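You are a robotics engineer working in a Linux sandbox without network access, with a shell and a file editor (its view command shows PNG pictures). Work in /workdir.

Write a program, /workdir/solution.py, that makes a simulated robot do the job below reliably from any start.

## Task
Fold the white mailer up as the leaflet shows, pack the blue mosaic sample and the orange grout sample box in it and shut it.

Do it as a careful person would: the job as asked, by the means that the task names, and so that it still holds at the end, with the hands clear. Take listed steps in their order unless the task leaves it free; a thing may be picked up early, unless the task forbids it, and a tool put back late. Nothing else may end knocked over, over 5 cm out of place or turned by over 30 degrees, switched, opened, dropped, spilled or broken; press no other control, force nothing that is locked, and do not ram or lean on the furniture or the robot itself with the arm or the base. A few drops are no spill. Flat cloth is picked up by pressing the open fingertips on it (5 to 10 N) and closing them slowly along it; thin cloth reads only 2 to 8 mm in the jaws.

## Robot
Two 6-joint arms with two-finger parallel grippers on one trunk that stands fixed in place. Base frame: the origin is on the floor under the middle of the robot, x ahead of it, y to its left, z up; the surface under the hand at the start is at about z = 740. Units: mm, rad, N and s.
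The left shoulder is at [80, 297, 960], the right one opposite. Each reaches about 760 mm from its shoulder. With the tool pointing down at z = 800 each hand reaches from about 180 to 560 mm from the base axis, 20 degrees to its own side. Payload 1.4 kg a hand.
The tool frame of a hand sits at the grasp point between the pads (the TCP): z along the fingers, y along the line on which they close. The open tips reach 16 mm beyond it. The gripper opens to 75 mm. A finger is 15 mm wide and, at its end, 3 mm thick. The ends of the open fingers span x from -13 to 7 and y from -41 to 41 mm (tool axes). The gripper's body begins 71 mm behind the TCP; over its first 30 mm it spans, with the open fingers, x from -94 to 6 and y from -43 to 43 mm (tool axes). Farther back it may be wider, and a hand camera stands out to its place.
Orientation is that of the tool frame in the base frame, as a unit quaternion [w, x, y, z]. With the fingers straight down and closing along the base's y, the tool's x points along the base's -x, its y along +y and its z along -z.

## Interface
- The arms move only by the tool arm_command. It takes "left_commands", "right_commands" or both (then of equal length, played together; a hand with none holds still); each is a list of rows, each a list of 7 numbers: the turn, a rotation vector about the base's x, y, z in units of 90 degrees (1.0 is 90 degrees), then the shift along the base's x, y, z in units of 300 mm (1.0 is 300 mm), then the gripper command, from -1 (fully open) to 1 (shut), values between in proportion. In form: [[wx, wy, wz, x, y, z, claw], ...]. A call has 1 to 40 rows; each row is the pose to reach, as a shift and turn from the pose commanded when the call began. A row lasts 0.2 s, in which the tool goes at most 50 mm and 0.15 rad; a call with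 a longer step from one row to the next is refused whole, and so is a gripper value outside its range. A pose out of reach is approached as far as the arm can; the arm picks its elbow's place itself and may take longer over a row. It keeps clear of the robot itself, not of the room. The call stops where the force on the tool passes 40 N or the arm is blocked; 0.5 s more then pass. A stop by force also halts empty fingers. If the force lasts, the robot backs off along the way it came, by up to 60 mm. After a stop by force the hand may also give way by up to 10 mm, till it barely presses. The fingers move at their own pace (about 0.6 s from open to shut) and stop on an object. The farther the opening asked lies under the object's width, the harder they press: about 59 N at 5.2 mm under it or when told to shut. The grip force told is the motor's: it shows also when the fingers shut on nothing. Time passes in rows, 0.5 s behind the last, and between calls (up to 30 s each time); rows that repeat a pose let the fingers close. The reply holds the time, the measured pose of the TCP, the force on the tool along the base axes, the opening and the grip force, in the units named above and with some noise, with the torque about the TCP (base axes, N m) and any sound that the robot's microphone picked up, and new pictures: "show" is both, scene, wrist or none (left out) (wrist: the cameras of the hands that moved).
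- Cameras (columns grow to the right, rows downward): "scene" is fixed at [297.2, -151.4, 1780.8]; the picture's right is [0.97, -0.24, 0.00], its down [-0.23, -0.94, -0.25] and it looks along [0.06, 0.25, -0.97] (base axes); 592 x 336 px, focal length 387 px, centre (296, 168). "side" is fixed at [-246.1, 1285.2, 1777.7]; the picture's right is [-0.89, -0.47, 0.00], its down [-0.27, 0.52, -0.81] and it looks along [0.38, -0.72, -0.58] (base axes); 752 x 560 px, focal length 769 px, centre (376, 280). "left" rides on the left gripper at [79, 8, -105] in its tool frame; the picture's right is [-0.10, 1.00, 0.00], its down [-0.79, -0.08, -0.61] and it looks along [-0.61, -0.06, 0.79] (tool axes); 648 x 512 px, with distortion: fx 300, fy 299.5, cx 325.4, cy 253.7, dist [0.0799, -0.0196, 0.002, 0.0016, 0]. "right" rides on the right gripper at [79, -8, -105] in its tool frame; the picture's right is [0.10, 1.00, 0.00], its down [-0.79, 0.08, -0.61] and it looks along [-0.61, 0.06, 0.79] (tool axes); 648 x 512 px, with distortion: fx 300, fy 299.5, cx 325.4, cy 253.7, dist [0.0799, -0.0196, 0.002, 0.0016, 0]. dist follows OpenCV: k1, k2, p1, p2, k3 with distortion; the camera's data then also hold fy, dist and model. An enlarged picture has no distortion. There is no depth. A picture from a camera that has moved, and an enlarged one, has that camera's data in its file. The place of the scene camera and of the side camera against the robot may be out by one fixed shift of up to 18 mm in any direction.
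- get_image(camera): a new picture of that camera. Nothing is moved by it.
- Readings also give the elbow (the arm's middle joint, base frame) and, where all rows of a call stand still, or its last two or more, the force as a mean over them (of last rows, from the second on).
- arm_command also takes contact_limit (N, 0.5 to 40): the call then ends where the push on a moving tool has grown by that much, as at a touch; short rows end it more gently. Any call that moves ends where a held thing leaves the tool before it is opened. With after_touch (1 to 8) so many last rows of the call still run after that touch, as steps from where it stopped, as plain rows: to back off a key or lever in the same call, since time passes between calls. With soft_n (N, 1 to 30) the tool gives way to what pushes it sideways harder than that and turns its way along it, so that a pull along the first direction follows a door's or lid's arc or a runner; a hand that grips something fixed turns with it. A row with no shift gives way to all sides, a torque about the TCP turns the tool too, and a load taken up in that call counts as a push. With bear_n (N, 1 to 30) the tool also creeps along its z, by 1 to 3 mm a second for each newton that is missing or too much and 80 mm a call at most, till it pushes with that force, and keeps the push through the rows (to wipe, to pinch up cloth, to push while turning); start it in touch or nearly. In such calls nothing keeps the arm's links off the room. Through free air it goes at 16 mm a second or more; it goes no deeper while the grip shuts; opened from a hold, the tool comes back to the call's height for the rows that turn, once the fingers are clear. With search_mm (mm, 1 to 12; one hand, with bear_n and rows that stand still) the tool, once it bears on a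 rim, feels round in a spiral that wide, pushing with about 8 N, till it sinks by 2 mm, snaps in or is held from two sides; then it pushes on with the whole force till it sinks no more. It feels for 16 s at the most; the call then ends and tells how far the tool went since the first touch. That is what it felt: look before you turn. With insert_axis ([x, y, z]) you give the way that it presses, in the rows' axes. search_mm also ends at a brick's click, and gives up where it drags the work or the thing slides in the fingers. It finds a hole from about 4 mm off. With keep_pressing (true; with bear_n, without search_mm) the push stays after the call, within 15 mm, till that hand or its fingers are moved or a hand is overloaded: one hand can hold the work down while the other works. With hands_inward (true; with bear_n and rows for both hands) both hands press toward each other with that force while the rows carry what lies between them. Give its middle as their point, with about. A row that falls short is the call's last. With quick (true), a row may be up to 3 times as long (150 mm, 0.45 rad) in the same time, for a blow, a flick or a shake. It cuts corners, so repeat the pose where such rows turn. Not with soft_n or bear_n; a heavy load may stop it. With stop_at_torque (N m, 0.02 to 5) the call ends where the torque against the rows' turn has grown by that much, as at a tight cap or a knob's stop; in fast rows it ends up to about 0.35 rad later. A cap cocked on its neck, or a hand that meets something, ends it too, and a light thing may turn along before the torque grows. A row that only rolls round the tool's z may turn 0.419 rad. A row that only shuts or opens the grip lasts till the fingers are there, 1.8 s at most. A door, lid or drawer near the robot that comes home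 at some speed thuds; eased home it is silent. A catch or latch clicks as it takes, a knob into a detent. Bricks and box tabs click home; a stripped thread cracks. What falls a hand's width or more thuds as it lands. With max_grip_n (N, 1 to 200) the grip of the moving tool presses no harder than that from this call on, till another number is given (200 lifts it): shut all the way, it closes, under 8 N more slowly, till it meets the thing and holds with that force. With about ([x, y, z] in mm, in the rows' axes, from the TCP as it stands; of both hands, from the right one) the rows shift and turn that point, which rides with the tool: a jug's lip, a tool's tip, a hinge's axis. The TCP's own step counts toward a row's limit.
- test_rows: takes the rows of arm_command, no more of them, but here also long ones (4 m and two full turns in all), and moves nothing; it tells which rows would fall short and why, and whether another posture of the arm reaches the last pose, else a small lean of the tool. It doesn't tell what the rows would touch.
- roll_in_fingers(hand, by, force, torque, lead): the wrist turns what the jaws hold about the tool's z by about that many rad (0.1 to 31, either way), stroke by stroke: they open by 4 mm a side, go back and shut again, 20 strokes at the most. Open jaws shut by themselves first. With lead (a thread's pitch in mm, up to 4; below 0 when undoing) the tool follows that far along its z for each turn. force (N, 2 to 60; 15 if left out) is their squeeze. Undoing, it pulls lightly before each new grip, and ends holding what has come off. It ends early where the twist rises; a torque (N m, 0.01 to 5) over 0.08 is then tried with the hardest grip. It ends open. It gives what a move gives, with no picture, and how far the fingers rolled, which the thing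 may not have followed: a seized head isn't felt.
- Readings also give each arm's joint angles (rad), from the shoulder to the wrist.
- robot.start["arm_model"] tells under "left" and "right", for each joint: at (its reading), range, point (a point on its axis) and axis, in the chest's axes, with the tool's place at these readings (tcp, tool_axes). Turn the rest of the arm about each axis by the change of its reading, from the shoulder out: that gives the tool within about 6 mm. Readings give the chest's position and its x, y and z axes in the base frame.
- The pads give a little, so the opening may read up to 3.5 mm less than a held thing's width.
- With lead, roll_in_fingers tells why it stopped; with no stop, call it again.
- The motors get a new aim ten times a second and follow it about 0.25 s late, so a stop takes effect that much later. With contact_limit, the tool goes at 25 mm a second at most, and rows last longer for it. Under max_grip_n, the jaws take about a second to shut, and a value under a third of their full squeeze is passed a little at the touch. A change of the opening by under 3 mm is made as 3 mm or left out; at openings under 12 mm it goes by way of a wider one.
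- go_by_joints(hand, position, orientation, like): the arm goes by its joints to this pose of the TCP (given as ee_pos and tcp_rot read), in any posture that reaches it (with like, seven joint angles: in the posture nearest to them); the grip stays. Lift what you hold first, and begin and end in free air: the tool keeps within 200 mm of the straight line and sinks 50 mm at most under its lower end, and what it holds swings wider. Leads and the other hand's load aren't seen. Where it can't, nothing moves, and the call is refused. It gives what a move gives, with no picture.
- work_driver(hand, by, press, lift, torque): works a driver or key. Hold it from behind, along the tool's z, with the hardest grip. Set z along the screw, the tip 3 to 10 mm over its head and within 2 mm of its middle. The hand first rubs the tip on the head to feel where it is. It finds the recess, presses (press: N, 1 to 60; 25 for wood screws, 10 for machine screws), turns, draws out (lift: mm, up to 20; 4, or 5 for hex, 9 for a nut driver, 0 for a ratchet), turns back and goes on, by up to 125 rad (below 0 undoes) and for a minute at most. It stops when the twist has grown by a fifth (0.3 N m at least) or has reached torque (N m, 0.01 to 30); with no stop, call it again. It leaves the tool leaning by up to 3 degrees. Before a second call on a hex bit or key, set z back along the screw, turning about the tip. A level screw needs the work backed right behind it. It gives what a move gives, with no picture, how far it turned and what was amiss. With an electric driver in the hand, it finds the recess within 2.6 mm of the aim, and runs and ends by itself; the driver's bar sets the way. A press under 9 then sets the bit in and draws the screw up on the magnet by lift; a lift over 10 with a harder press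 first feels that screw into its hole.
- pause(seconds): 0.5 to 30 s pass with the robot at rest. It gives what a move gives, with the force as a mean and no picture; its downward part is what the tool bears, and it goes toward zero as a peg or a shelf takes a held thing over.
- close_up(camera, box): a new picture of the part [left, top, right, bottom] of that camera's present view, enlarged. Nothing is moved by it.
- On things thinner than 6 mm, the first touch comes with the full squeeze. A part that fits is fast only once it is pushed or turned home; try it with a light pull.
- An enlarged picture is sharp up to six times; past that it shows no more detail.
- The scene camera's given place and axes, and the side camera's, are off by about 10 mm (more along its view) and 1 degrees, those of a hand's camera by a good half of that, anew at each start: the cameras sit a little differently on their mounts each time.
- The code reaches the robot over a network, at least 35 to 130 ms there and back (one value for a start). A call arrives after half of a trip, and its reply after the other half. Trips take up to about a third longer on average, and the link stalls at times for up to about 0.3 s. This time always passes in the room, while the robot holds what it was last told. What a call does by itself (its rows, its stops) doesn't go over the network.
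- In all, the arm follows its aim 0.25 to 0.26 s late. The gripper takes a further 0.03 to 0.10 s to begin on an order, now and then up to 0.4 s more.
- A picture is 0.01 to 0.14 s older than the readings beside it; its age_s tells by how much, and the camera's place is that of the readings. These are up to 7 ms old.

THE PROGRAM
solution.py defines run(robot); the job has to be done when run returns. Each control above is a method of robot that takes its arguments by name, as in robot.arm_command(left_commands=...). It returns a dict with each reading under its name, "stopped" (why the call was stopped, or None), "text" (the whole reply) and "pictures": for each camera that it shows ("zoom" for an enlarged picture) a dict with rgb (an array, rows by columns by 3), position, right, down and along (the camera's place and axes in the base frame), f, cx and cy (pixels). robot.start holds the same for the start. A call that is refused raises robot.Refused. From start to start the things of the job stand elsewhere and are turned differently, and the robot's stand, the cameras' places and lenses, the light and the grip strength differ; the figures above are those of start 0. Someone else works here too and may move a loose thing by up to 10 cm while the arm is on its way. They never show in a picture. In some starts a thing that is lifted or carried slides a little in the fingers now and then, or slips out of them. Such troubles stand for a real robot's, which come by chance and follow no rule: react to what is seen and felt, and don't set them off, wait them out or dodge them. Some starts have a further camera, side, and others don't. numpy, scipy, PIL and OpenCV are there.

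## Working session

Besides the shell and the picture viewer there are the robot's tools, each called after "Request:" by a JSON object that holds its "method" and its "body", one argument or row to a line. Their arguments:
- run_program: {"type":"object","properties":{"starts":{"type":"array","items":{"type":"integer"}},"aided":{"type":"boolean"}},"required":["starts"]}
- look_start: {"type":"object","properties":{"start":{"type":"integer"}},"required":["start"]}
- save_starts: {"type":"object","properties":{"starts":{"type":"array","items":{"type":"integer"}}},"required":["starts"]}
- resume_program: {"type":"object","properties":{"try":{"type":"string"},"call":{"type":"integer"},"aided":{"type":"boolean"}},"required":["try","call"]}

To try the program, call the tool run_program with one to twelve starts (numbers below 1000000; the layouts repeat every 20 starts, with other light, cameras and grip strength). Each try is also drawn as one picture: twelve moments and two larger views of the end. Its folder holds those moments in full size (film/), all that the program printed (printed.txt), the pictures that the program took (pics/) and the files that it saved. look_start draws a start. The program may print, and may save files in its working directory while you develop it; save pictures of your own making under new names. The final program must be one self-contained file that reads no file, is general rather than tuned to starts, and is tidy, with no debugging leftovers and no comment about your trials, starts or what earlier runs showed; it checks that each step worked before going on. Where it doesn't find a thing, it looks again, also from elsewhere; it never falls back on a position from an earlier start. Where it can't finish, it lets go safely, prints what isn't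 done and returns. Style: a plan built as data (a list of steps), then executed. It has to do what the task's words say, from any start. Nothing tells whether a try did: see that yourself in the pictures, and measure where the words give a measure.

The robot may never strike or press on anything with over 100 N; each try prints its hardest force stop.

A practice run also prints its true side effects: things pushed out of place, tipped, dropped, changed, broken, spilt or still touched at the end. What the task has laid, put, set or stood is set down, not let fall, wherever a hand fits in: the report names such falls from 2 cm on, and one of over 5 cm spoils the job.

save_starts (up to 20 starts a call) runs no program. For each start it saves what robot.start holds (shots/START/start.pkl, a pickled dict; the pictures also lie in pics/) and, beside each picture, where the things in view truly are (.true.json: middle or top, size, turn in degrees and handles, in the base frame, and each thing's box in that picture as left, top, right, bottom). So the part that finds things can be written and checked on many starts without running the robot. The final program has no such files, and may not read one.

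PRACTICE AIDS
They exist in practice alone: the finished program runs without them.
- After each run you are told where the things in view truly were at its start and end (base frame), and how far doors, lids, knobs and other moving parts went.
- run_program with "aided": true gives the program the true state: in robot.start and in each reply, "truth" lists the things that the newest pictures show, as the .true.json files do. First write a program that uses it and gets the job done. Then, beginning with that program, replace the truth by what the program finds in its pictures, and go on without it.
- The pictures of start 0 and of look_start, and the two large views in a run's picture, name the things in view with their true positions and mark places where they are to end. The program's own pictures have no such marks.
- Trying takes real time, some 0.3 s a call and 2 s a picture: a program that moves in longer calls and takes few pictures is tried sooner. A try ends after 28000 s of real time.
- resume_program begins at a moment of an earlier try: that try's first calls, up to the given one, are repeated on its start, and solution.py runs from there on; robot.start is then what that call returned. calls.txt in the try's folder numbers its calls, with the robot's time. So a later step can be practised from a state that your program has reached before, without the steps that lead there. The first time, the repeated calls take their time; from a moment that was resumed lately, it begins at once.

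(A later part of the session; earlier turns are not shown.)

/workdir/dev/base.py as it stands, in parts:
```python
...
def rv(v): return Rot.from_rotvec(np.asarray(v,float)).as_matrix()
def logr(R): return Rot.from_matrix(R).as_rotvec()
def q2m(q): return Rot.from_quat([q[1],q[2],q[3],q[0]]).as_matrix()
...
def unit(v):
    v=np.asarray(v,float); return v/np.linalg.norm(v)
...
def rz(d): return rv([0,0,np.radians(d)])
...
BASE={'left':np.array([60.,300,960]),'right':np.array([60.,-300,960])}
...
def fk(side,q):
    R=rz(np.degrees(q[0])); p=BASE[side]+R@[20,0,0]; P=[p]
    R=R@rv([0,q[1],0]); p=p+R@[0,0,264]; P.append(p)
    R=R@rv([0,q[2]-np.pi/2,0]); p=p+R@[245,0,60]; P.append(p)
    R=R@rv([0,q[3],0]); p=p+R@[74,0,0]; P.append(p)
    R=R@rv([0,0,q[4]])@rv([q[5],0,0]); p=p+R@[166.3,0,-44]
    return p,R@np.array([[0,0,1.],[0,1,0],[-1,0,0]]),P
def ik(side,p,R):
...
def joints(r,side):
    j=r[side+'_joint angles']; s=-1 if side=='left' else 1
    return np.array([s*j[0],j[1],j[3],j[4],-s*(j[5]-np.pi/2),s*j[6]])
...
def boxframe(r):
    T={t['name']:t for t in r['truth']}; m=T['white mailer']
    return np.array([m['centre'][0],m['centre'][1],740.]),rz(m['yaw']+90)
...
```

Request:
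{"method": "run_program", "body": {
  "starts": [3,9],
  "aided": true
}}

```text
start 3: the program ran to its end; ended at 275 s after 158 calls; force stops 0; side effects: none; picture: runs/005_start3/film.png
truly, at the start (base frame, mm): white mailer middle [397.0, 145.0, 741.0], turned -91.0 degrees; blue mosaic sample middle [439.0, -185.0, 760.0], turned -83.0 degrees; white mailer inside top [401.0, 145.0, 743.0], turned -91.0 degrees; orange grout sample box middle [528.0, -176.0, 761.0], turned -88.0 degrees; white mailer front wall middle [302.0, 147.0, 741.0], turned to 0.0 degrees (shut 90.0, open 0.0); white mailer left front ear middle [305.0, 275.0, 741.0], turned to -0.0 degrees (shut 90.0, open 0.0); white mailer left outer wall middle [400.0, 280.0, 741.0], turned to 0.0 degrees (shut 90.0, open 0.0); white mailer left wall top middle [400.0, 314.0, 741.0], turned to 0.0 degrees (shut 90.0, open 0.0); white mailer back wall middle [493.0, 143.0, 741.0], turned to -0.0 degrees (shut 90.0, open 0.0); white mailer left back ear middle [494.0, 271.0, 741.0], turned to 0.0 degrees (shut 90.0, open 0.0); white mailer right front ear middle [300.0, 18.0, 741.0], turned to -0.0 degrees (shut 90.0, open 0.0); white mailer left inner wall middle [401.0, 349.0, 741.0], turned to 0.0 degrees (shut 90.0, open 0.0); white mailer right outer wall middle [394.0, 10.0, 741.0], turned to 0.0 degrees (shut 90.0, open 0.0); blue work shorts middle [514.0, -368.0, 772.0], its own corners (two of the hem, then the upper outer ends) [[554.0, -320.0, 741.0], [444.0, -340.0, 741.0], [427.0, -317.0, 766.0], [557.0, -277.0, 745.0]], the middle of its top edge [429.0, -360.0, 785.0], 20% lying open; white mailer right wall top middle [393.0, -25.0, 741.0], turned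 to 0.0 degrees (shut 90.0, open 0.0); white mailer right back ear middle [489.0, 14.0, 741.0], turned to 0.0 degrees (shut 90.0, open 0.0)
truly, at the end (base frame, mm): white mailer middle [397.0, 145.0, 741.0], turned -91.0 degrees; blue mosaic sample middle [439.0, -185.0, 760.0], turned -83.0 degrees; white mailer inside top [401.0, 145.0, 743.0], turned -91.0 degrees; orange grout sample box middle [528.0, -176.0, 761.0], turned -88.0 degrees; white mailer left inner wall middle [401.0, 349.0, 741.0], turned to 0.0 degrees (shut 90.0, open 0.0); white mailer left wall top middle [400.0, 314.0, 741.0], turned to 0.0 degrees (shut 90.0, open 0.0); white mailer left front ear middle [305.0, 275.0, 741.0], turned to -0.0 degrees (shut 90.0, open 0.0); white mailer left outer wall middle [400.0, 280.0, 741.0], turned to 0.0 degrees (shut 90.0, open 0.0); blue work shorts middle [514.0, -368.0, 772.0], its own corners (two of the hem, then the upper outer ends) [[554.0, -320.0, 741.0], [444.0, -340.0, 741.0], [427.0, -317.0, 766.0], [557.0, -277.0, 745.0]], the middle of its top edge [429.0, -360.0, 785.0], 20% lying open; white mailer left back ear middle [494.0, 271.0, 741.0], turned to 0.0 degrees (shut 90.0, open 0.0); white mailer front wall middle [302.0, 147.0, 741.0], turned to 0.0 degrees (shut 90.0, open 0.0)
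truly, parts that move: white mailer front wall turns from 90 (shut) to 0 (open) degrees: 0 at the start, 0 to 0 on the way, 0 at the end; white mailer left front ear turns from 90 (shut) to 0 (open) degrees: -0 at the start, -0 to -0 on the way, -0 at the end; white mailer left outer wall turns from 90 (shut) to 0 (open) degrees: 0 at the start, 0 to 0 on the way, 0 at the end; white mailer left wall top turns from 90 (shut) to 0 (open) degrees: 0 at the start, 0 to 0 on the way, 0 at the end; white mailer back wall turns from 90 (shut) to 0 (open) degrees: -0 at the start, -0 to -0 on the way, -0 at the end; white mailer left back ear turns from 90 (shut) to 0 (open) degrees: 0 at the start, 0 to 0 on the way, 0 at the end; white mailer right front ear turns from 90 (shut) to 0 (open) degrees: -0 at the start, -0 to -0 on the way, -0 at the end; white mailer left inner wall turns from 90 (shut) to 0 (open) degrees: 0 at the start, 0 to 0 on the way, 0 at the end

start 9: the program ran to its end; ended at 267 s after 158 calls; force stops 0; side effects: none; picture: runs/005_start9/film.png
truly, at the start (base frame, mm): white mailer middle [342.0, 97.0, 741.0], turned -71.0 degrees; blue mosaic sample middle [369.0, -217.0, 760.0], turned -94.0 degrees; white mailer inside top [346.0, 99.0, 743.0], turned -71.0 degrees; orange grout sample box middle [459.0, -226.0, 761.0], turned -99.0 degrees; white mailer front wall middle [251.0, 67.0, 741.0], turned to 0.0 degrees (shut 90.0, open 0.0); sample board middle [414.0, -222.0, 746.0], turned -96.0 degrees; white mailer left front ear middle [212.0, 189.0, 741.0], turned to -0.0 degrees (shut 90.0, open 0.0); white mailer right inner wall middle [407.0, -96.0, 741.0], turned to 0.0 degrees (shut 90.0, open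 0.0); white mailer left outer wall middle [299.0, 225.0, 741.0], turned to 0.0 degrees (shut 90.0, open 0.0); white mailer right front ear middle [293.0, -55.0, 741.0], turned to -0.0 degrees (shut 90.0, open 0.0); white mailer right wall top middle [396.0, -64.0, 741.0], turned to 0.0 degrees (shut 90.0, open 0.0); white mailer right outer wall middle [385.0, -31.0, 741.0], turned to 0.0 degrees (shut 90.0, open 0.0); white mailer back wall middle [432.0, 128.0, 741.0], turned to -0.0 degrees (shut 90.0, open 0.0); white mailer left wall top middle [288.0, 258.0, 741.0], turned to 0.0 degrees (shut 90.0, open 0.0); white mailer left back ear middle [390.0, 249.0, 741.0], turned to 0.0 degrees (shut 90.0, open 0.0); white mailer left inner wall middle [277.0, 291.0, 741.0], turned to 0.0 degrees (shut 90.0, open 0.0)
truly, at the end (base frame, mm): white mailer middle [342.0, 97.0, 741.0], turned -71.0 degrees; blue mosaic sample middle [369.0, -217.0, 760.0], turned -94.0 degrees; white mailer inside top [346.0, 99.0, 743.0], turned -71.0 degrees; orange grout sample box middle [459.0, -226.0, 761.0], turned -99.0 degrees; blue work shorts middle [464.0, -418.0, 772.0], its own corners (two of the hem, then the upper outer ends) [[504.0, -370.0, 741.0], [394.0, -390.0, 741.0], [377.0, -367.0, 766.0], [507.0, -327.0, 745.0]], the middle of its top edge [379.0, -410.0, 785.0], 20% lying open; white mailer left inner wall middle [277.0, 291.0, 741.0], turned to 0.0 degrees (shut 90.0, open 0.0); white mailer left wall top middle [288.0, 258.0, 741.0], turned to 0.0 degrees (shut 90.0, open 0.0); white mailer left outer wall middle [299.0, 225.0, 741.0], turned to 0.0 degrees (shut 90.0, open 0.0); white mailer left back ear middle [390.0, 249.0, 741.0], turned to 0.0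 degrees (shut 90.0, open 0.0); sample board middle [414.0, -222.0, 746.0], turned -96.0 degrees; white mailer left front ear middle [212.0, 189.0, 741.0], turned to -0.0 degrees (shut 90.0, open 0.0); white mailer left lid wing middle [486.0, 267.0, 741.0], turned to 0.0 degrees (shut 90.0, open 0.0)
truly, parts that move: white mailer front wall turns from 90 (shut) to 0 (open) degrees: 0 at the start, 0 to 0 on the way, 0 at the end; white mailer left front ear turns from 90 (shut) to 0 (open) degrees: -0 at the start, -0 to -0 on the way, -0 at the end; white mailer right inner wall turns from 90 (shut) to 0 (open) degrees: 0 at the start, 0 to 0 on the way, 0 at the end; white mailer left outer wall turns from 90 (shut) to 0 (open) degrees: 0 at the start, 0 to 0 on the way, 0 at the end; white mailer right front ear turns from 90 (shut) to 0 (open) degrees: -0 at the start, -0 to -0 on the way, -0 at the end; white mailer right wall top turns from 90 (shut) to 0 (open) degrees: 0 at the start, 0 to 0 on the way, 0 at the end; white mailer right outer wall turns from 90 (shut) to 0 (open) degrees: 0 at the start, 0 to 0 on the way, 0 at the end; white mailer back wall turns from 90 (shut) to 0 (open) degrees: -0 at the start, -0 to -0 on the way, -0 at the end
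```

```bash
cd /workdir/dev; ls ../runs/005_start3; cat ../runs/005_start3/printed.txt | head; cat > an1.py <<'E'
from base import *
np.set_printoptions(precision=2)
def jac(h,q):
    p,R,_=fk(h,q); J=np.zeros((6,6))
    for i in range(6):
        d=q.copy(); d[i]+=1e-5; p2,R2,_=fk(h,d); J[:3,i]=(p2-p)/1e-2; J[3:,i]=logr(R2@R.T)/1e-5
    return J
for run in ('005_start3','005_start9'):
    L=pickle.load(open(f'../runs/{run}/log.pkl','rb'))['log']
    for h in BASE:
        E=[];T=[];S=[];last=None
        for e in L:
            if e['h']!=h: continue
            r=e['r']; q=ik(h,np.array(r[h+'_ee_pos']),q2m(r[h+'_tcp_rot'])); q=joints(r,h); qc=ik(h,*e['cmd'])
            tau=jac(h,q).T@np.r_[r[h+'_ft_force'],r[h+'_torque']]
            E.append(qc-q);T.append(-tau);S.append((e['kind'],qc-last if last is not None else qc*0)); last=qc
        E=np.array(E);T=np.array(T)
        print(run,h,'kp',(E*T).sum(0)/(E*E).sum(0),'res',np.std(T-E*(E*T).sum(0)/(E*E).sum(0),0))
        i=[k for k,s in enumerate(S) if s[0]=='pic'][1:]
        D=np.array([S[k][1] for k in i]); 
        print('  + ',[ '%.0f±%.0f'%(1e3*E[i][D[:,j]>.05,j].mean(),1e3*E[i][D[:,j]>.05,j].std()) for j in range(6)])
        print('  - ',[ '%.0f±%.0f'%(1e3*E[i][D[:,j]<-.05,j].mean(),1e3*E[i][D[:,j]<-.05,j].std()) for j in range(6)])
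        if run=='005_start3' and h=='left':
            for k in list(range(3,15))+list(range(18,30)): print(S[k][0],(1e3*S[k][1]).round().astype(int),(1e3*E[k]).round().astype(int),T[k])
E
python3 an1.py
```

```text
calls.txt
film
film.png
log.pkl
pics
printed.txt
solution.py
005_start3 left kp [ 27.55 -15.62  48.8   -1.18   5.71   4.98] res [0.27 0.26 0.59 0.57 0.13 0.08]
  +  ['6±3', '12±4', '13±8', '7±3', '8±2', '7±4']
  -  ['-4±2', '-14±5', '-11±5', '-10±8', '-9±3', '-7±3']
pic [-648  314 -761  877  648  -64] [-5  4  0  3  5 -6] [ 0.03 -0.8  -1.97 -1.7  -0.1  -0.35]
pause [0 0 0 0 0 0] [-3  4  2  1  5 -8] [ 0.38 -0.82 -1.27 -0.87  0.11 -0.17]
step [ 3 -2  2  5  5  5] [ 0  1  9 -5  8 -3] [ 0.19 -0.48 -0.91 -0.72  0.06 -0.12]
step [ 2 -2  2  5  5  5] [-2 -2 12  0 11  2] [-0.3   0.15  0.01 -0.11 -0.06 -0.02]
step [ 5 -5  5 10 10 10] [ 3 -7 17  0  9  8] [0.27 0.06 0.06 0.03 0.15 0.05]
step [ 10 -10  10  20  20  20] [  3 -17  26  -3  10   8] [0.06 0.82 1.11 0.71 0.15 0.17]
step [ 10 -10  10  20  20  20] [  6 -24  15   5   7   3] [0.39 0.47 1.02 0.85 0.24 0.15]
step [ -5   5  -5 -10 -10 -10] [  2 -19  15 -12  -3  -2] [-0.26 -0.28 -0.62 -0.49 -0.14 -0.1 ]
step [ -5   5  -5 -10 -10 -10] [ -1 -14  10 -10  -4  -8] [0.79 0.05 0.39 0.4  0.31 0.08]
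step [-10  10 -10 -20 -20 -20] [ -4  -4   0 -12  -5  -7] [ 0.01  0.1   0.55  0.54 -0.02  0.04]
step [-10  10 -10 -20 -20 -20] [ -2   4  -1 -15  -7  -6] [ 0.02 -0.82 -1.46 -1.12 -0.1  -0.27]
step [-15  15 -15 -30 -30 -30] [-4 14 -9 -5 -6 -8] [ 0.11 -0.67 -1.11 -0.83 -0.03 -0.16]
pic [ 590 -509  836 -861   39  224] [ 3 -8  1 -1  6  3] [ 0.64  0.41  1.4   0.87  0.24 -0.07]
pause [0 0 0 0 0 0] [ 0 -7 -6  3  6  3] [ 0.48 -0.06  0.63  0.48  0.23 -0.02]
step [ 2 -3  3  5  5  5] [ 3 -7 -4  8  4  6] [ 0.35  0.04  0.52  0.39  0.2  -0.  ]
step [ 3 -2  2  5  5  5] [ 3 -6 -5  6  9  9] [ 0.38 -0.16  0.17  0.22  0.26  0.03]
step [ 5 -5  5 10 10 10] [  5 -11   0   3  10   9] [ 0.19  0.05  0.51  0.39  0.15 -0.01]
step [ 10 -10  10  20  20  20] [ 6 -9  0 13  8  9] [ 0.48 -0.3   0.1   0.23  0.33  0.05]
step [ 10 -10  10  20  20  20] [  4 -16   8   2  10   7] [ 0.11 -0.1   0.29  0.29  0.14  0.04]
step [ -5   5  -5 -10 -10 -10] [  0 -11   3   0   0  -2] [ 0.15 -0.14  0.23  0.19  0.13 -0.05]
step [ -5   5  -5 -10 -10 -10] [-1 -6 -2 -1 -8 -3] [-0.34 -0.01  0.3   0.23 -0.1  -0.08]
step [-10  10 -10 -20 -20 -20] [ -4   4  -9  -9 -11  -9] [-0.45 -0.35 -0.53 -0.25 -0.12 -0.02]
step [-10  10 -10 -20 -20 -20] [ -4  13 -13  -3 -10  -8] [-0.44 -0.08 -0.61 -0.43 -0.22  0.02]
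step [-15  15 -15 -30 -30 -30] [ -1  12 -14  -3  -8  -7] [-0.45 -0.38 -1.44 -0.97 -0.21  0.05]
005_start3 right kp [ 17.56 -14.18  59.24  14.15   4.9    0.67] res [0.45 0.42 0.73 0.75 0.19 0.12]
  +  ['4±1', '15±6', '11±3', '2±7', '7±2', '7±2']
  -  ['-3±1', '-19±4', '-11±12', '-13±6', '-10±3', '-7±4']
005_start9 left kp [ 18.89 -11.14  63.11  -3.29   3.32   2.11] res [0.24 0.23 0.46 0.5  0.11 0.09]
  +  ['6±4', '11±4', '6±5', '12±6', '10±2', '7±4']
  -  ['-5±3', '-12±5', '-13±6', '-6±5', '-10±2', '-6±4']
005_start9 right kp [ 20.46 -15.37  36.3   24.9    9.62  -0.75] res [0.26 0.37 0.74 0.61 0.1  0.1 ]
  +  ['4±2', '11±5', '13±8', '0±6', '6±2', '7±2']
  -  ['-3±1', '-20±3', '-5±9', '-10±7', '-10±2', '-9±2']
```

```bash
cd /workdir/dev; cat > vis0.py <<'E'
from base import *
from scipy.ndimage import map_coordinates
HALF=np.array([(-126.7,11),(-126.7,100),(-124.5,100),(-122.5,135),(-110.5,159.5),(-70,159.5),(np.nan,0),(-65.5,160),(-65.5,166.5),(np.nan,0),(-62,168),(-58.5,233.5),(-46,233.5),(np.nan,0),(-21,233.5),(21,233.5),(np.nan,0),(46,233.5),(58.5,233.5),(62,168),(np.nan,0),(65.5,166.5),(65.5,160),(np.nan,0),(70,159.5),(110.5,159.5),(122.5,135),(124.5,100),(np.nan,0),(132,97),(136,109),(148,122),(166,136),(183,146),(227.5,146),(245,92),(np.nan,0),(254,87.5),(290,87.5),(np.nan,0),(309.5,67),(309.5,0),(np.nan,0),
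 (46.5,99),(20.5,99),(20.5,94.5),(46.5,94.5),(46.5,99),(np.nan,0),(-20.5,99),(-46.5,99),(-46.5,94.5),(-20.5,94.5),(-20.5,99)])
def samples(H=HALF,st=3):
    P=[];N=[];I=[]
    for k,(a,b) in enumerate(zip(H,H[1:])):
        if np.isnan(a[0]) or np.isnan(b[0]): continue
        L=np.linalg.norm(b-a); n=int(L/st)
        if n<1: continue
        t=(b-a)/L
        for s in (np.arange(n)+.5)/n:
            if min(s,1-s)*L<1.2: continue
            for m in (1,-1):
                p=a+(b-a)*s; P.append([p[0],m*p[1],3]); N.append([-t[1],m*t[0],0]); I.append(k)
    return np.array(P),np.array(N),np.array(I)
def camR(c): return Rot.from_matrix(np.column_stack([c['right'],c['down'],c['along']])).as_matrix()
def project(c,Q):
    z=np.maximum(Q[...,2],1e-3); x=Q[...,0]/z; y=Q[...,1]/z
    if 'dist' in c:
        k1,k2,p1,p2,k3=c['dist']; r2=np.minimum(x*x+y*y,2.5); d=1+k1*r2+k2*r2**2+k3*r2**3
        x,y=x*d+2*p1*x*y+p2*(r2+2*x*x),y*d+p1*(r2+2*y*y)+2*p2*x*y
    return np.stack([c['cx']+c['f']*x,c['cy']+c.get('fy',c['f'])*y],-1)
def fitblank(c,R,t,mask=None,ranges=(30,20,12,6,4,3),S=None,off=0.5):
    """R,t: box->camera"""
    P,N,I=S or samples(); rgb=c['rgb'].astype(np.float32); W=cv2.GaussianBlur(rgb[...,2],(0,0),0.7); H_,W_=W.shape
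    for rg in ranges:
        Q=P@R.T+t; uv=project(c,Q); tn=project(c,(P+np.cross(N,[0,0,1.])*.5)@R.T+t)-uv; n=np.stack([tn[:,1],-tn[:,0]],-1); n/=np.linalg.norm(n,axis=1)[:,None]+1e-9
        n*=np.sign(((project(c,(P+N*.5)@R.T+t)-uv)*n).sum(1))[:,None]
        ok=(Q[:,2]>30)&(uv[:,0]>4)&(uv[:,0]<W_-4)&(uv[:,1]>4)&(uv[:,1]<H_-4)
        s=np.arange(-rg-1,rg+1.01,.5); X=uv[:,None]+s[None,:,None]*n[:,None]-off
        pr=map_coordinates(W,[X[...,1],X[...,0]],order=1,mode='nearest'); g=pr[:,:-2]-pr[:,2:]
        if mask is not None: g*=1-map_coordinates(mask,[X[...,1],X[...,0]],order=0,mode='nearest')[:,1:-1]
        k=np.clip(np.argmax(g*(1-.5*(s[1:-1]/rg)**2),1),1,g.shape[1]-2); i=np.arange(len(k)); a,b,cc=g[i,k-1],g[i,k],g[i,k+1]
        d=s[1:-1][k]+.5*np.clip(.5*(a-cc)/np.minimum(a-2*b+cc,-1e-3),-1,1); ok&=(b>8); m=uv+d[:,None]*n
        for it in range(5):
            r=((project(c,P@R.T+t)-m)*n).sum(1); J=np.zeros((len(P),6)); Q=P@R.T+t
            for j in range(6):
                e=np.zeros(6); e[j]=1e-5 if j<3 else 1e-3; J[:,j]=(((project(c,Q@rv(e[:3]).T+e[3:])-m)*n).sum(1)-r)/e[j]
            w=ok/(1+(r/max(.5,rg/6))**2)**2; x=-np.linalg.solve(J.T@(J*w[:,None])+np.diag([100]*3+[.01]*3),J.T@(w*r)); R=rv(x[:3])@R; t=rv(x[:3])@t+x[3:]
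    good=ok&(abs(r)<1.2)
    sc=((project(c,(P+N*.5)@R.T+t)-project(c,P@R.T+t))*n).sum(1)*2
    return R,t,dict(n=good.sum(),rms=np.sqrt(np.mean(r[good]**2)),uv=project(c,P@R.T+t),m=m,good=good,ok=ok,I=I,mm=-r/np.maximum(sc,1e-3),P=P,cov=np.linalg.inv(J.T@(J*w[:,None])+1e-9*np.eye(6)))
def darkmask(c):
    g=c['rgb'].max(2); m=(cv2.GaussianBlur(g,(0,0),1.5)<60).astype(np.uint8); m=cv2.morphologyEx(m,cv2.MORPH_OPEN,np.ones((9,9))); return cv2.dilate(m,np.ones((11,11))).astype(np.float32)
E
cat > an2.py <<'E'
from vis0 import *
np.set_printoptions(precision=1)
out={};res={};ims=[]
for run in ('005_start3','005_start9'):
    D=pickle.load(open(f'../runs/{run}/log.pkl','rb')); O,B=boxframe(D['start'])
    for h in BASE:
        out[run,h]=[]
        for e in D['log']:
            if e['h']!=h or e['kind']!='pic': continue
            r=e['r']; c=r['pictures'][h]; C=camR(c); R0=C.T@B; t0=C.T@(O-c['position'])
            R,t,i=fitblank(c,R0,t0,darkmask(c))
            Ct=B@R.T; pt=O-Ct@t; p=np.array(r[h+'_ee_pos']); Rr=q2m(r[h+'_tcp_rot'])
            tcp=pt+Ct@C.T@(p-c['position']); dR=Ct@C.T
            out[run,h].append(dict(q=joints(r,h),qc=ik(h,*e['cmd']),p=p,R=Rr,cam=(pt,Ct),camread=(c['position'],C),n=i['n'],rms=i['rms']))
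            if run=='005_start3' and len(out[run,h])<13: print(h,i['n'],'%.2f'%i['rms'],'dtcp',tcp-p,'drot',np.degrees(logr(dR)),'tool',Rr.T@(tcp-p),np.degrees(Rr.T@logr(dR)),np.degrees(joints(r,h)).round())
            for k in np.unique(i['I']):
                m=i['good']&(i['I']==k)
                if m.sum(): res.setdefault(k,[]).append(i['mm'][m])
            if len(ims)<4:
                im=c['rgb'][...,::-1].copy()
                for u,gd in zip(i['uv'],i['good']): cv2.circle(im,(int(np.clip(u[0],-9,999)),int(np.clip(u[1],-9,999))),1,(0,255,0) if gd else (0,0,255),-1)
                ims.append(im)
cv2.imwrite('/tmp/a.png',np.hstack(ims[:2]))
print([(tuple(map(float,HALF[k])),'%.2f'%np.concatenate(v).mean()) for k,v in sorted(res.items())])
pickle.dump(out,open('cal.pkl','wb'))
E
time python3 an2.py
```

```text
left 288 0.33 dtcp [-4.8 -5.6 -7.2] drot [-0.3  0.2  1.8] tool [ 0.2 -4.4  9.3] [ 0.8 -0.4 -1.5] [ -3.  54.  69.  79. -12.  18.]
left 384 0.35 dtcp [  6.    0.1 -10.5] drot [0.4 1.  1.3] tool [-4.  -1.  11.3] [-0.9 -0.3 -1.4] [-28.   7. 126.  27.  -5. -87.]
left 164 0.36 dtcp [ 7.1 -2.3 -7.9] drot [-0.2  1.1  1.3] tool [-3.1 -4.1  9.6] [-0.4 -0.1 -1.7] [  2.  31. 103.  30. -28. -78.]
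left 388 0.39 dtcp [  3.6   1.6 -12.1] drot [0.2 0.3 1.3] tool [-2.3 -3.8 11.9] [-0.6  0.3 -1.2] [-34.  50.  59.  81.   8. -81.]
left 286 0.36 dtcp [  1.   -2.1 -12.2] drot [0.4 0.7 1.2] tool [ 0.7 -1.5 12.3] [-0.7  0.4 -1.2] [-28.  35.  80.  58.   1. -47.]
left 230 0.32 dtcp [ 2.7 -5.9 -8.7] drot [0.1 0.2 1.3] tool [-1.2 -5.9  9. ] [ 0.3  0.1 -1.2] [  1.  29. 103.  65. -17. -44.]
left 208 0.36 dtcp [ -3.6   9.2 -14.8] drot [-0.3  0.1  1.6] tool [ 3.7 -6.6 16. ] [ 0.7  0.  -1.5] [-55.  52.  61.  78.  21.  31.]
left 254 0.42 dtcp [ -2.    3.7 -15.4] drot [-1.1  1.1  0.9] tool [ 3.7 -7.6 13.6] [ 1.5  0.  -0.9] [-22.  25. 108.  29.  24.  44.]
left 346 0.40 dtcp [ -4.    1.5 -12. ] drot [-0.5  0.1  1.3] tool [ 2.1 -3.3 12.1] [ 0.6  0.  -1.2] [-31.  28. 104.  56.  10.   7.]
left 278 0.39 dtcp [ -5.7   1.3 -13.6] drot [-0.6  1.2  0.9] tool [ 3.6 -8.7 11.4] [ 1.2 -0.1 -1.1] [-24.  27.  97.  40.   6.  54.]
left 197 0.34 dtcp [ -2.5   2.  -13.8] drot [-0.1  0.8  1. ] tool [ 5.8 -3.2 12.6] [ 0.4  0.7 -1. ] [-39.  42.  77.  48.  12.   4.]
left 340 0.38 dtcp [ -3.8  -2.8 -11.5] drot [-0.7  0.9  1.1] tool [ 4.2 -5.4 10.4] [ 0.7  0.4 -1.4] [-13.  18. 107.  39.  -2.  24.]
right 263 0.27 dtcp [ 2.3 11.5  1.6] drot [ 0.8 -5.4 -1.6] tool [-4.6 10.6 -2.5] [ 0.5 -5.1  2.4] [ 58.  66.  38.  75. -16.  49.]
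right 112 0.34 dtcp [  7.2  10.5 -12.4] drot [-7.8 -3.2 -1.6] tool [ 0.5 13.3 11.8] [ 3.2 -7.6  2.4] [41. 48. 62. 73.  7. 84.]
right 166 0.32 dtcp [1.9 1.2 4.1] drot [ 0.3 -2.9 -3.7] tool [-1.3  3.9 -2.3] [-1.6 -3.9  2.1] [45. 63. 51. 34.  0. 78.]
right 357 0.36 dtcp [ 0.9  2.  -9.2] drot [-3.  -2.3 -2.4] tool [-5.  -2.   7.8] [-0.1 -4.4  0.7] [ 32.  37. 111.  16.  42.  76.]
right 241 0.40 dtcp [-11.1  12.4   7.4] drot [ 1.2 -3.4 -2.7] tool [-15.9  -0.1  -8.9] [3.4 1.7 2.3] [ 67.  56.  49.  55. -18. -55.]
right 326 0.37 dtcp [-1.8 14.8  0.8] drot [-0.1 -4.7 -2.1] tool [-12.3   8.5  -0.1] [ 4.3 -2.   1.8] [55. 57. 50. 68. -2. -7.]
right 251 0.37 dtcp [-13.2  10.6   2.3] drot [ 1.7 -4.9 -2.1] tool [-14.2  -2.2  -9.1] [3.  3.6 3.2] [ 69.  54.  65.  57. -28. -78.]
right 295 0.40 dtcp [ 1.4  2.9 -0.9] drot [-0.8 -3.2 -3.3] tool [0.4 2.3 2.3] [-1.7 -4.1  1.3] [43. 35. 87. 32. 12. 84.]
right 226 0.34 dtcp [ 4.5  4.8 -3.4] drot [-0.8 -4.6 -2.4] tool [-3.2  5.5  3.8] [-0.7 -4.9  1.9] [51. 58. 55. 63.  6. 67.]
right 212 0.25 dtcp [ 0.2 12.8  0.9] drot [-0.7 -4.  -2.8] tool [-10.8   6.7   2. ] [ 4.2 -1.8  1.9] [55. 59. 43. 67.  7. -1.]
right 67 0.45 dtcp [-3.5 14.9 12.1] drot [-2.1  0.8 -2.4] tool [-13.6  -9.8 -10. ] [-1.6  2.8  0.4] [ 67.  38. 110.   7. -37. -49.]
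right 300 0.43 dtcp [ 4.2  5.9 -0.7] drot [-1.1 -4.8 -2.2] tool [-2.8  6.6  1.3] [ 0.2 -5.1  1.8] [42. 55. 50. 69. -0. 54.]
[((-126.7, 11.0), '0.00'), ((-124.5, 100.0), '0.06'), ((-122.5, 135.0), '-0.62'), ((-110.5, 159.5), '-0.03'), ((-65.5, 160.0), '-0.04'), ((-62.0, 168.0), '-0.32'), ((-58.5, 233.5), '0.13'), ((-21.0, 233.5), '0.15'), ((46.0, 233.5), '0.26'), ((58.5, 233.5), '-0.21'), ((65.5, 166.5), '0.11'), ((70.0, 159.5), '0.22'), ((110.5, 159.5), '-0.25'), ((122.5, 135.0), '0.56'), ((132.0, 97.0), '0.98'), ((136.0, 109.0), '0.91'), ((148.0, 122.0), '0.83'), ((166.0, 136.0), '0.26'), ((183.0, 146.0), '-0.01'), ((227.5, 146.0), '-0.05'), ((254.0, 87.5), '0.03'), ((309.5, 67.0), '-0.09'), ((46.5, 99.0), '0.17'), ((20.5, 99.0), '0.03'), ((20.5, 94.5), '-0.05'), ((46.5, 94.5), '-0.52'), ((-20.5, 99.0), '0.21'), ((-46.5, 99.0), '-0.33'), ((-46.5, 94.5), '-0.07'), ((-20.5, 94.5), '-0.18')]
real	0m6.262s
user	0m5.633s
sys	0m0.572s
```

View /tmp/a.png

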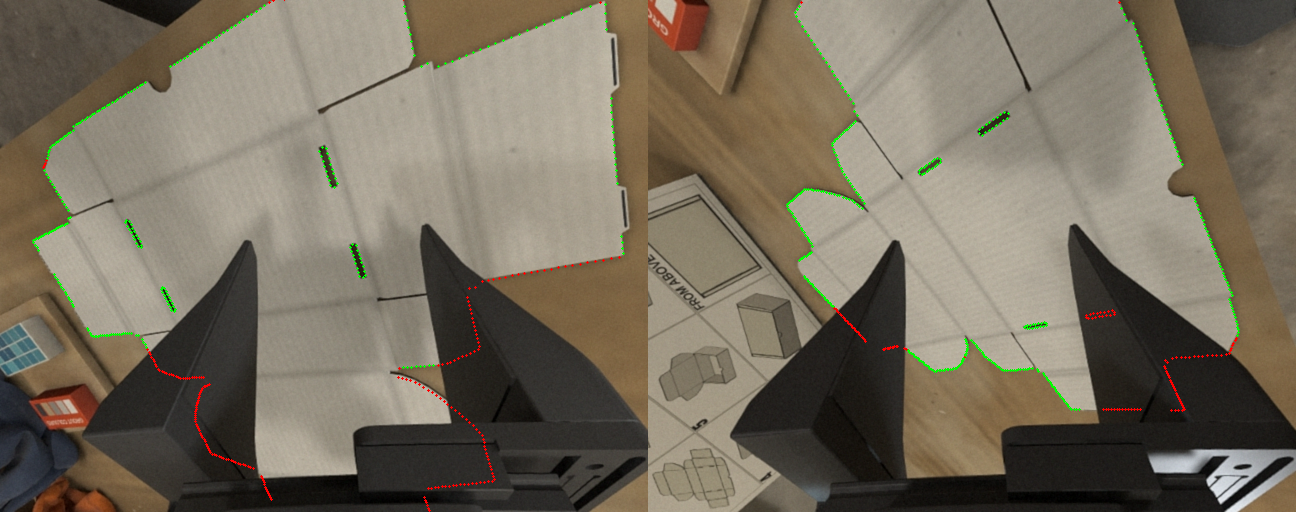

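```bash
cd /workdir/dev; cat > an3.py <<'E'
from vis0 import *
from scipy.optimize import least_squares
np.set_printoptions(precision=1)
out=pickle.load(open('cal.pkl','rb'))
def axes(h,q):
    p,R,P=fk(h,q); a1=np.array([0,0,1.]); ay=rz(np.degrees(q[0]))@[0,1,0]; e=unit(P[3]-P[2]); a5=np.cross(e,ay)
    return p,R,[BASE[h],P[0],P[1],P[2],P[3],P[3]],[a1,ay,ay,ay,a5,R[:,2]]
def grav(h,q):
    p,R,P,A=axes(h,q)
    C=[((P[1]+P[2])/2,1.47,1),((P[2]+P[3])/2,.98,2),((P[3]+P[4])/2,.47,3),(P[4],.4,4),(p+R@[-40,0,-85],.72,5)]
    return np.array([sum(np.cross(c-P[i],[0,0,-9.81e-3*m])@A[i] for c,m,k in C if k>=i) for i in range(6)])
def run(key,mode,verbose=False):
    h=key[1]; D=[d for d in out[key] if d['n']>150]
    Q=[ik(h,d['p'],d['R']) for d in D]; G=[grav(h,q) for q in Q]
    def f(x):
        r=[]
        for d,q,g in zip(D,Q,G):
            dq=x[:6]*1e-3
            if 'g' in mode: dq=dq+x[12:18]*1e-3*g
            if 'b' in mode: dq=dq+x[18:24]*1e-3*np.tanh(g/.05)
            if 'd' in mode: dq=dq+x[24:30]*1e-3*np.tanh((d['qc']-q)/.003)
            if 's' in mode: dq=dq+x[30:36]*1e-3*(q-np.mean(Q,0))
            p,R,_=fk(h,q+dq); cp,C=d['camread']
            off=d['R'].T@(cp-d['p']); Cm=d['R'].T@C
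            pc=p+R@(off+x[6:9]); Cc=R@rv(x[9:12]*1e-3)@Cm
            if 'B' in mode: pc=BASE[h]+rv(x[39:42]*1e-3)@(pc-BASE[h])+x[36:39]; Cc=rv(x[39:42]*1e-3)@Cc
            pt,Ct=d['cam']; tip=Cm.T@(np.array([0,0,16])-off)
            r+=[*(pc+Cc@tip-pt-Ct@tip),*(logr(Cc@Ct.T)*200)]
        return np.r_[r,x*0.01]
    s=least_squares(f,np.zeros(42),loss='soft_l1'); r=s.fun[:-42].reshape(-1,6)
    print(key,mode,'rms mm',np.sqrt((r[:,:3]**2).mean(0)),'deg',np.sqrt((r[:,3:]**2).mean(0))/200*57.3)
    if verbose:
        for nm,k in (('off',0),('cam',6),('g',12),('b',18),('d',24),('s',30),('B',36)):
            if nm in mode or k<12: print('     ',nm,s.x[k:k+6])
if __name__=='__main__':
  for key in out:
    for mode in ('','g','gb','gd','gbd','gbs','gbB'): run(key,mode,mode in('gb','gbd'))
E
time python3 an3.py
```

```text
('005_start3', 'left')  rms mm [1.4 1.1 0.8] deg [0.2 0.3 0.1]
('005_start3', 'left') g rms mm [0.6 1.4 0.8] deg [0.2 0.1 0.1]
('005_start3', 'left') gb rms mm [0.6 1.3 0.8] deg [0.2 0.1 0.1]
      off [ 11.    1.1 -10.2  14.8  -8.2  -9.8]
      cam [ 0.7 -5.5 12.1  1.3 -9.  -2.6]
      g [-0.   0.2  3.4  6.3 -2.6  0.4]
      b [  0.    1.3 -10.2   1.7   2.7   4.8]
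('005_start3', 'left') gd rms mm [0.7 1.  0.8] deg [0.2 0.1 0.1]
('005_start3', 'left') gbd rms mm [0.7 0.8 0.8] deg [0.2 0.1 0.1]
      off [ 11.6   3.2 -10.1  12.6  -8.2 -10.1]
      cam [ 1.  -5.2 11.4  1.4 -8.7 -1.1]
      g [-0.  -0.1  3.5  5.3 -6.8 -0.1]
      b [  0.    3.2 -10.1   0.9   3.8   2.6]
      d [-2.7  0.1 -0.4 -1.7 -0.4 -2.4]
('005_start3', 'left') gbs rms mm [0.7 1.  0.8] deg [0.2 0.1 0.1]
('005_start3', 'left') gbB rms mm [0.4 0.5 0.5] deg [0.1 0.1 0.1]
('005_start3', 'right')  rms mm [1.3 1.8 1.4] deg [0.3 0.2 0.3]
('005_start3', 'right') g rms mm [1.2 1.7 1.4] deg [0.3 0.2 0.2]
('005_start3', 'right') gb rms mm [1.1 1.6 1.4] deg [0.3 0.2 0.2]
      off [ 38.2 -18.4  15.6 -50.4 -80.7  15.3]
      cam [-6.2  4.9 -0.9 -6.2 -2.3 51. ]
      g [ 0.   1.4  1.9  1.4 -4.1 -0.1]
      b [ -0.  -18.4  15.6  -4.    4.3   2.8]
('005_start3', 'right') gd rms mm [1.1 1.6 1.4] deg [0.3 0.1 0.2]
('005_start3', 'right') gbd rms mm [1.1 1.5 1.3] deg [0.3 0.2 0.2]
      off [ 38.1 -18.9  13.9 -51.6 -80.8  14.6]
      cam [-6.3  5.  -1.7 -6.1 -2.6 51.9]
      g [ 0.   1.6  2.3 -1.2 -0.5 -0.7]
      b [  0.  -18.9  13.9  -2.9   3.2  -1.3]
      d [-1.7 -0.6  0.3 -0.2 -0.6 -1.4]
('005_start3', 'right') gbs rms mm [1.2 1.3 1.3] deg [0.3 0.2 0.2]
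('005_start3', 'right') gbB rms mm [0.8 0.9 0.8] deg [0.2 0.1 0.2]
('005_start9', 'left')  rms mm [1.9 2.3 1.7] deg [0.2 0.3 0.2]
('005_start9', 'left') g rms mm [1.1 2.1 1.1] deg [0.3 0.3 0.2]
('005_start9', 'left') gb rms mm [1.1 2.2 1.1] deg [0.3 0.2 0.2]
      off [ 10.2  24.2 -25.6  51.8  15.9  10.8]
      cam [-1.2 -3.8  7.3 -8.7 -7.5 54.1]
      g [ -0.   -2.    2.2   3.  -10.6   0.5]
      b [ -0.   24.2 -25.6   3.    0.2   8.3]
('005_start9', 'left') gd rms mm [0.8 1.5 1.1] deg [0.3 0.3 0.2]
('005_start9', 'left') gbd rms mm [0.8 1.5 1.1] deg [0.3 0.2 0.1]
      off [  9.2  23.5 -27.3  50.7  15.8  12.3]
      cam [-0.4 -3.9  6.6 -8.  -8.1 52.5]
      g [-0.  -1.4  2.5  4.3 -6.9 -0.2]
      b [  0.   23.5 -27.3   1.9  -0.8   1.6]
      d [-5.1 -1.1  0.3  0.3 -1.8 -2.7]
('005_start9', 'left') gbs rms mm [0.9 1.  1. ] deg [0.3 0.2 0.2]
('005_start9', 'left') gbB rms mm [0.5 0.6 0.5] deg [0.1 0.2 0.2]
('005_start9', 'right')  rms mm [1.6 1.6 1.1] deg [0.4 0.3 0.2]
('005_start9', 'right') g rms mm [1.  1.8 0.8] deg [0.4 0.2 0.2]
('005_start9', 'right') gb rms mm [1.  1.8 0.8] deg [0.4 0.2 0.2]
      off [ -2.3  14.3 -23.3  47.  -56.3  21.9]
      cam [ 7.   8.   0.9  1.1  0.2 48.3]
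      g [ 0.  -1.1  3.4 11.2 15.4  1. ]
      b [ -0.   14.3 -23.4   2.3  -0.8  14.2]
('005_start9', 'right') gd rms mm [0.9 1.4 0.6] deg [0.4 0.2 0.2]
('005_start9', 'right') gbd rms mm [0.9 1.4 0.6] deg [0.4 0.2 0.2]
      off [ -3.3  13.8 -21.4  43.6 -56.   26.3]
      cam [ 6.5  7.4  0.1  1.1 -0.2 44.4]
      g [-0.  -1.   3.1  8.4 16.6  0.1]
      b [  0.   13.8 -21.4   3.2  -2.9  -0. ]
      d [-4.3 -1.  -0.2  1.1 -2.4 -1.2]
('005_start9', 'right') gbs rms mm [1.3 1.4 0.7] deg [0.3 0.3 0.2]
('005_start9', 'right') gbB rms mm [0.6 0.6 0.6] deg [0.1 0.1 0.2]
real	0m57.658s
user	1m38.678s
sys	0m0.230s
```

```bash
cd /workdir/dev
cat > an4.py <<'E'
from vis0 import *
np.set_printoptions(precision=1)
def unproject(c,uv):
    K=np.array([[c['f'],0,c['cx']],[0,c.get('fy',c['f']),c['cy']],[0,0,1]]); x=cv2.undistortPoints(np.asarray(uv,float).reshape(-1,1,2),K,np.array(c['dist'],float)).reshape(-1,2); return np.c_[x,np.ones(len(x))]
crops=[]
for run in ('005_start3','005_start9'):
    D=pickle.load(open(f'../runs/{run}/log.pkl','rb'))
    for h in BASE:
        E=[e['r'] for e in D['log'] if e['h']==h and e['kind']=='pic']
        comp=np.percentile([r['pictures'][h]['rgb'] for r in E],80,axis=0).astype(np.uint8); c=E[0]['pictures'][h]
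        R=q2m(E[0][h+'_tcp_rot']); print(h,R.T@(c['position']-E[0][h+'_ee_pos']),(R.T@camR(c)*100).ravel(),c['f'],c['cx'],c['cy'],c['dist'],E[0][h+'_finger_gap'])
        m=comp.max(2)<90; m[:150]=0; m[330:]=0; tips=[]
        for a,b in ((150,325),(325,500)):
            v,u=np.nonzero(m[:,a:b]); k=v==v.min(); tips.append((u[k].mean()+a+.5,v.min()))
            uu,vv=int(tips[-1][0]),tips[-1][1]; crops.append(cv2.resize(comp[vv-8:vv+32,uu-15:uu+15,::-1],None,fx=5,fy=5,interpolation=cv2.INTER_CUBIC))
        d=unproject(c,tips)@(R.T@camR(c)).T; o=R.T@(c['position']-E[0][h+'_ee_pos'])
        A=np.column_stack([d[1],-d[0]]); s=np.linalg.lstsq(A,[0,77,0],rcond=None)[0]; print('   ',tips,o+d[1]*s[0],o+d[0]*s[1])
cv2.imwrite('/tmp/a.png',np.hstack(crops))
M=[]
for n in range(20):
    d=pickle.load(open(f'../shots/{n}/start.pkl','rb'))
    for h in BASE:
        c=d['pictures'][h]; R=q2m(d[h+'_tcp_rot']); M.append([*(R.T@(c['position']-d[h+'_ee_pos'])),c['f'],c['cx'],c['cy'],c['dist'][0]*100,*c['rgb'].shape[:2]])
print(np.min(M[::2],0),np.max(M[::2],0))
E
python3 an4.py
```

```text
left [  78.     7.8 -105.5] [ -9.7 -78.6 -61.   99.5  -7.8  -5.8  -0.2 -61.3  79. ] 300.0 325.4 253.7 [ 0.1 -0.   0.   0.   0. ] 75.0
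    [(np.float64(247.0), np.int64(240)), (np.float64(426.5), np.int64(224))] [ 6.2 43.5  2.5] [  5.8 -33.5   2.2]
right [  78.5   -7.6 -104.5] [  9.7 -78.6 -61.   99.5   7.7   6.   -0.  -61.3  79. ] 300.0 325.4 253.7 [ 0.1 -0.   0.   0.   0. ] 75.0
    [(np.float64(239.5), np.int64(200)), (np.float64(414.0), np.int64(214))] [13.9 38.5 13.1] [ 13.5 -38.5  12.9]
left [  79.5    6.2 -104.8] [ -9.9 -78.7 -60.9  99.5  -7.8  -6.1   0.  -61.2  79.1] 300.0 325.4 253.7 [ 0.1 -0.   0.   0.   0. ] 75.0
    [(np.float64(259.0), np.int64(232)), (np.float64(435.0), np.int64(216))] [ 8.5 46.2  7.8] [  8.1 -30.8   7.6]
right [  79.2   -7.8 -105.4] [  9.5 -78.7 -61.   99.5   7.5   5.8   0.1 -61.2  79.1] 300.0 325.4 253.7 [ 0.1 -0.   0.   0.   0. ] 75.0
    [(np.float64(241.5), np.int64(223)), (np.float64(403.5), np.int64(236))] [ 1.1 37.2 14.5] [  1.1 -39.8  14.5]
[  77.6    5.9 -105.7  300.   325.4  253.7    8.   512.   648. ] [  80.6    9.6 -104.1  300.   325.4  253.7    8.   512.   648. ]
```

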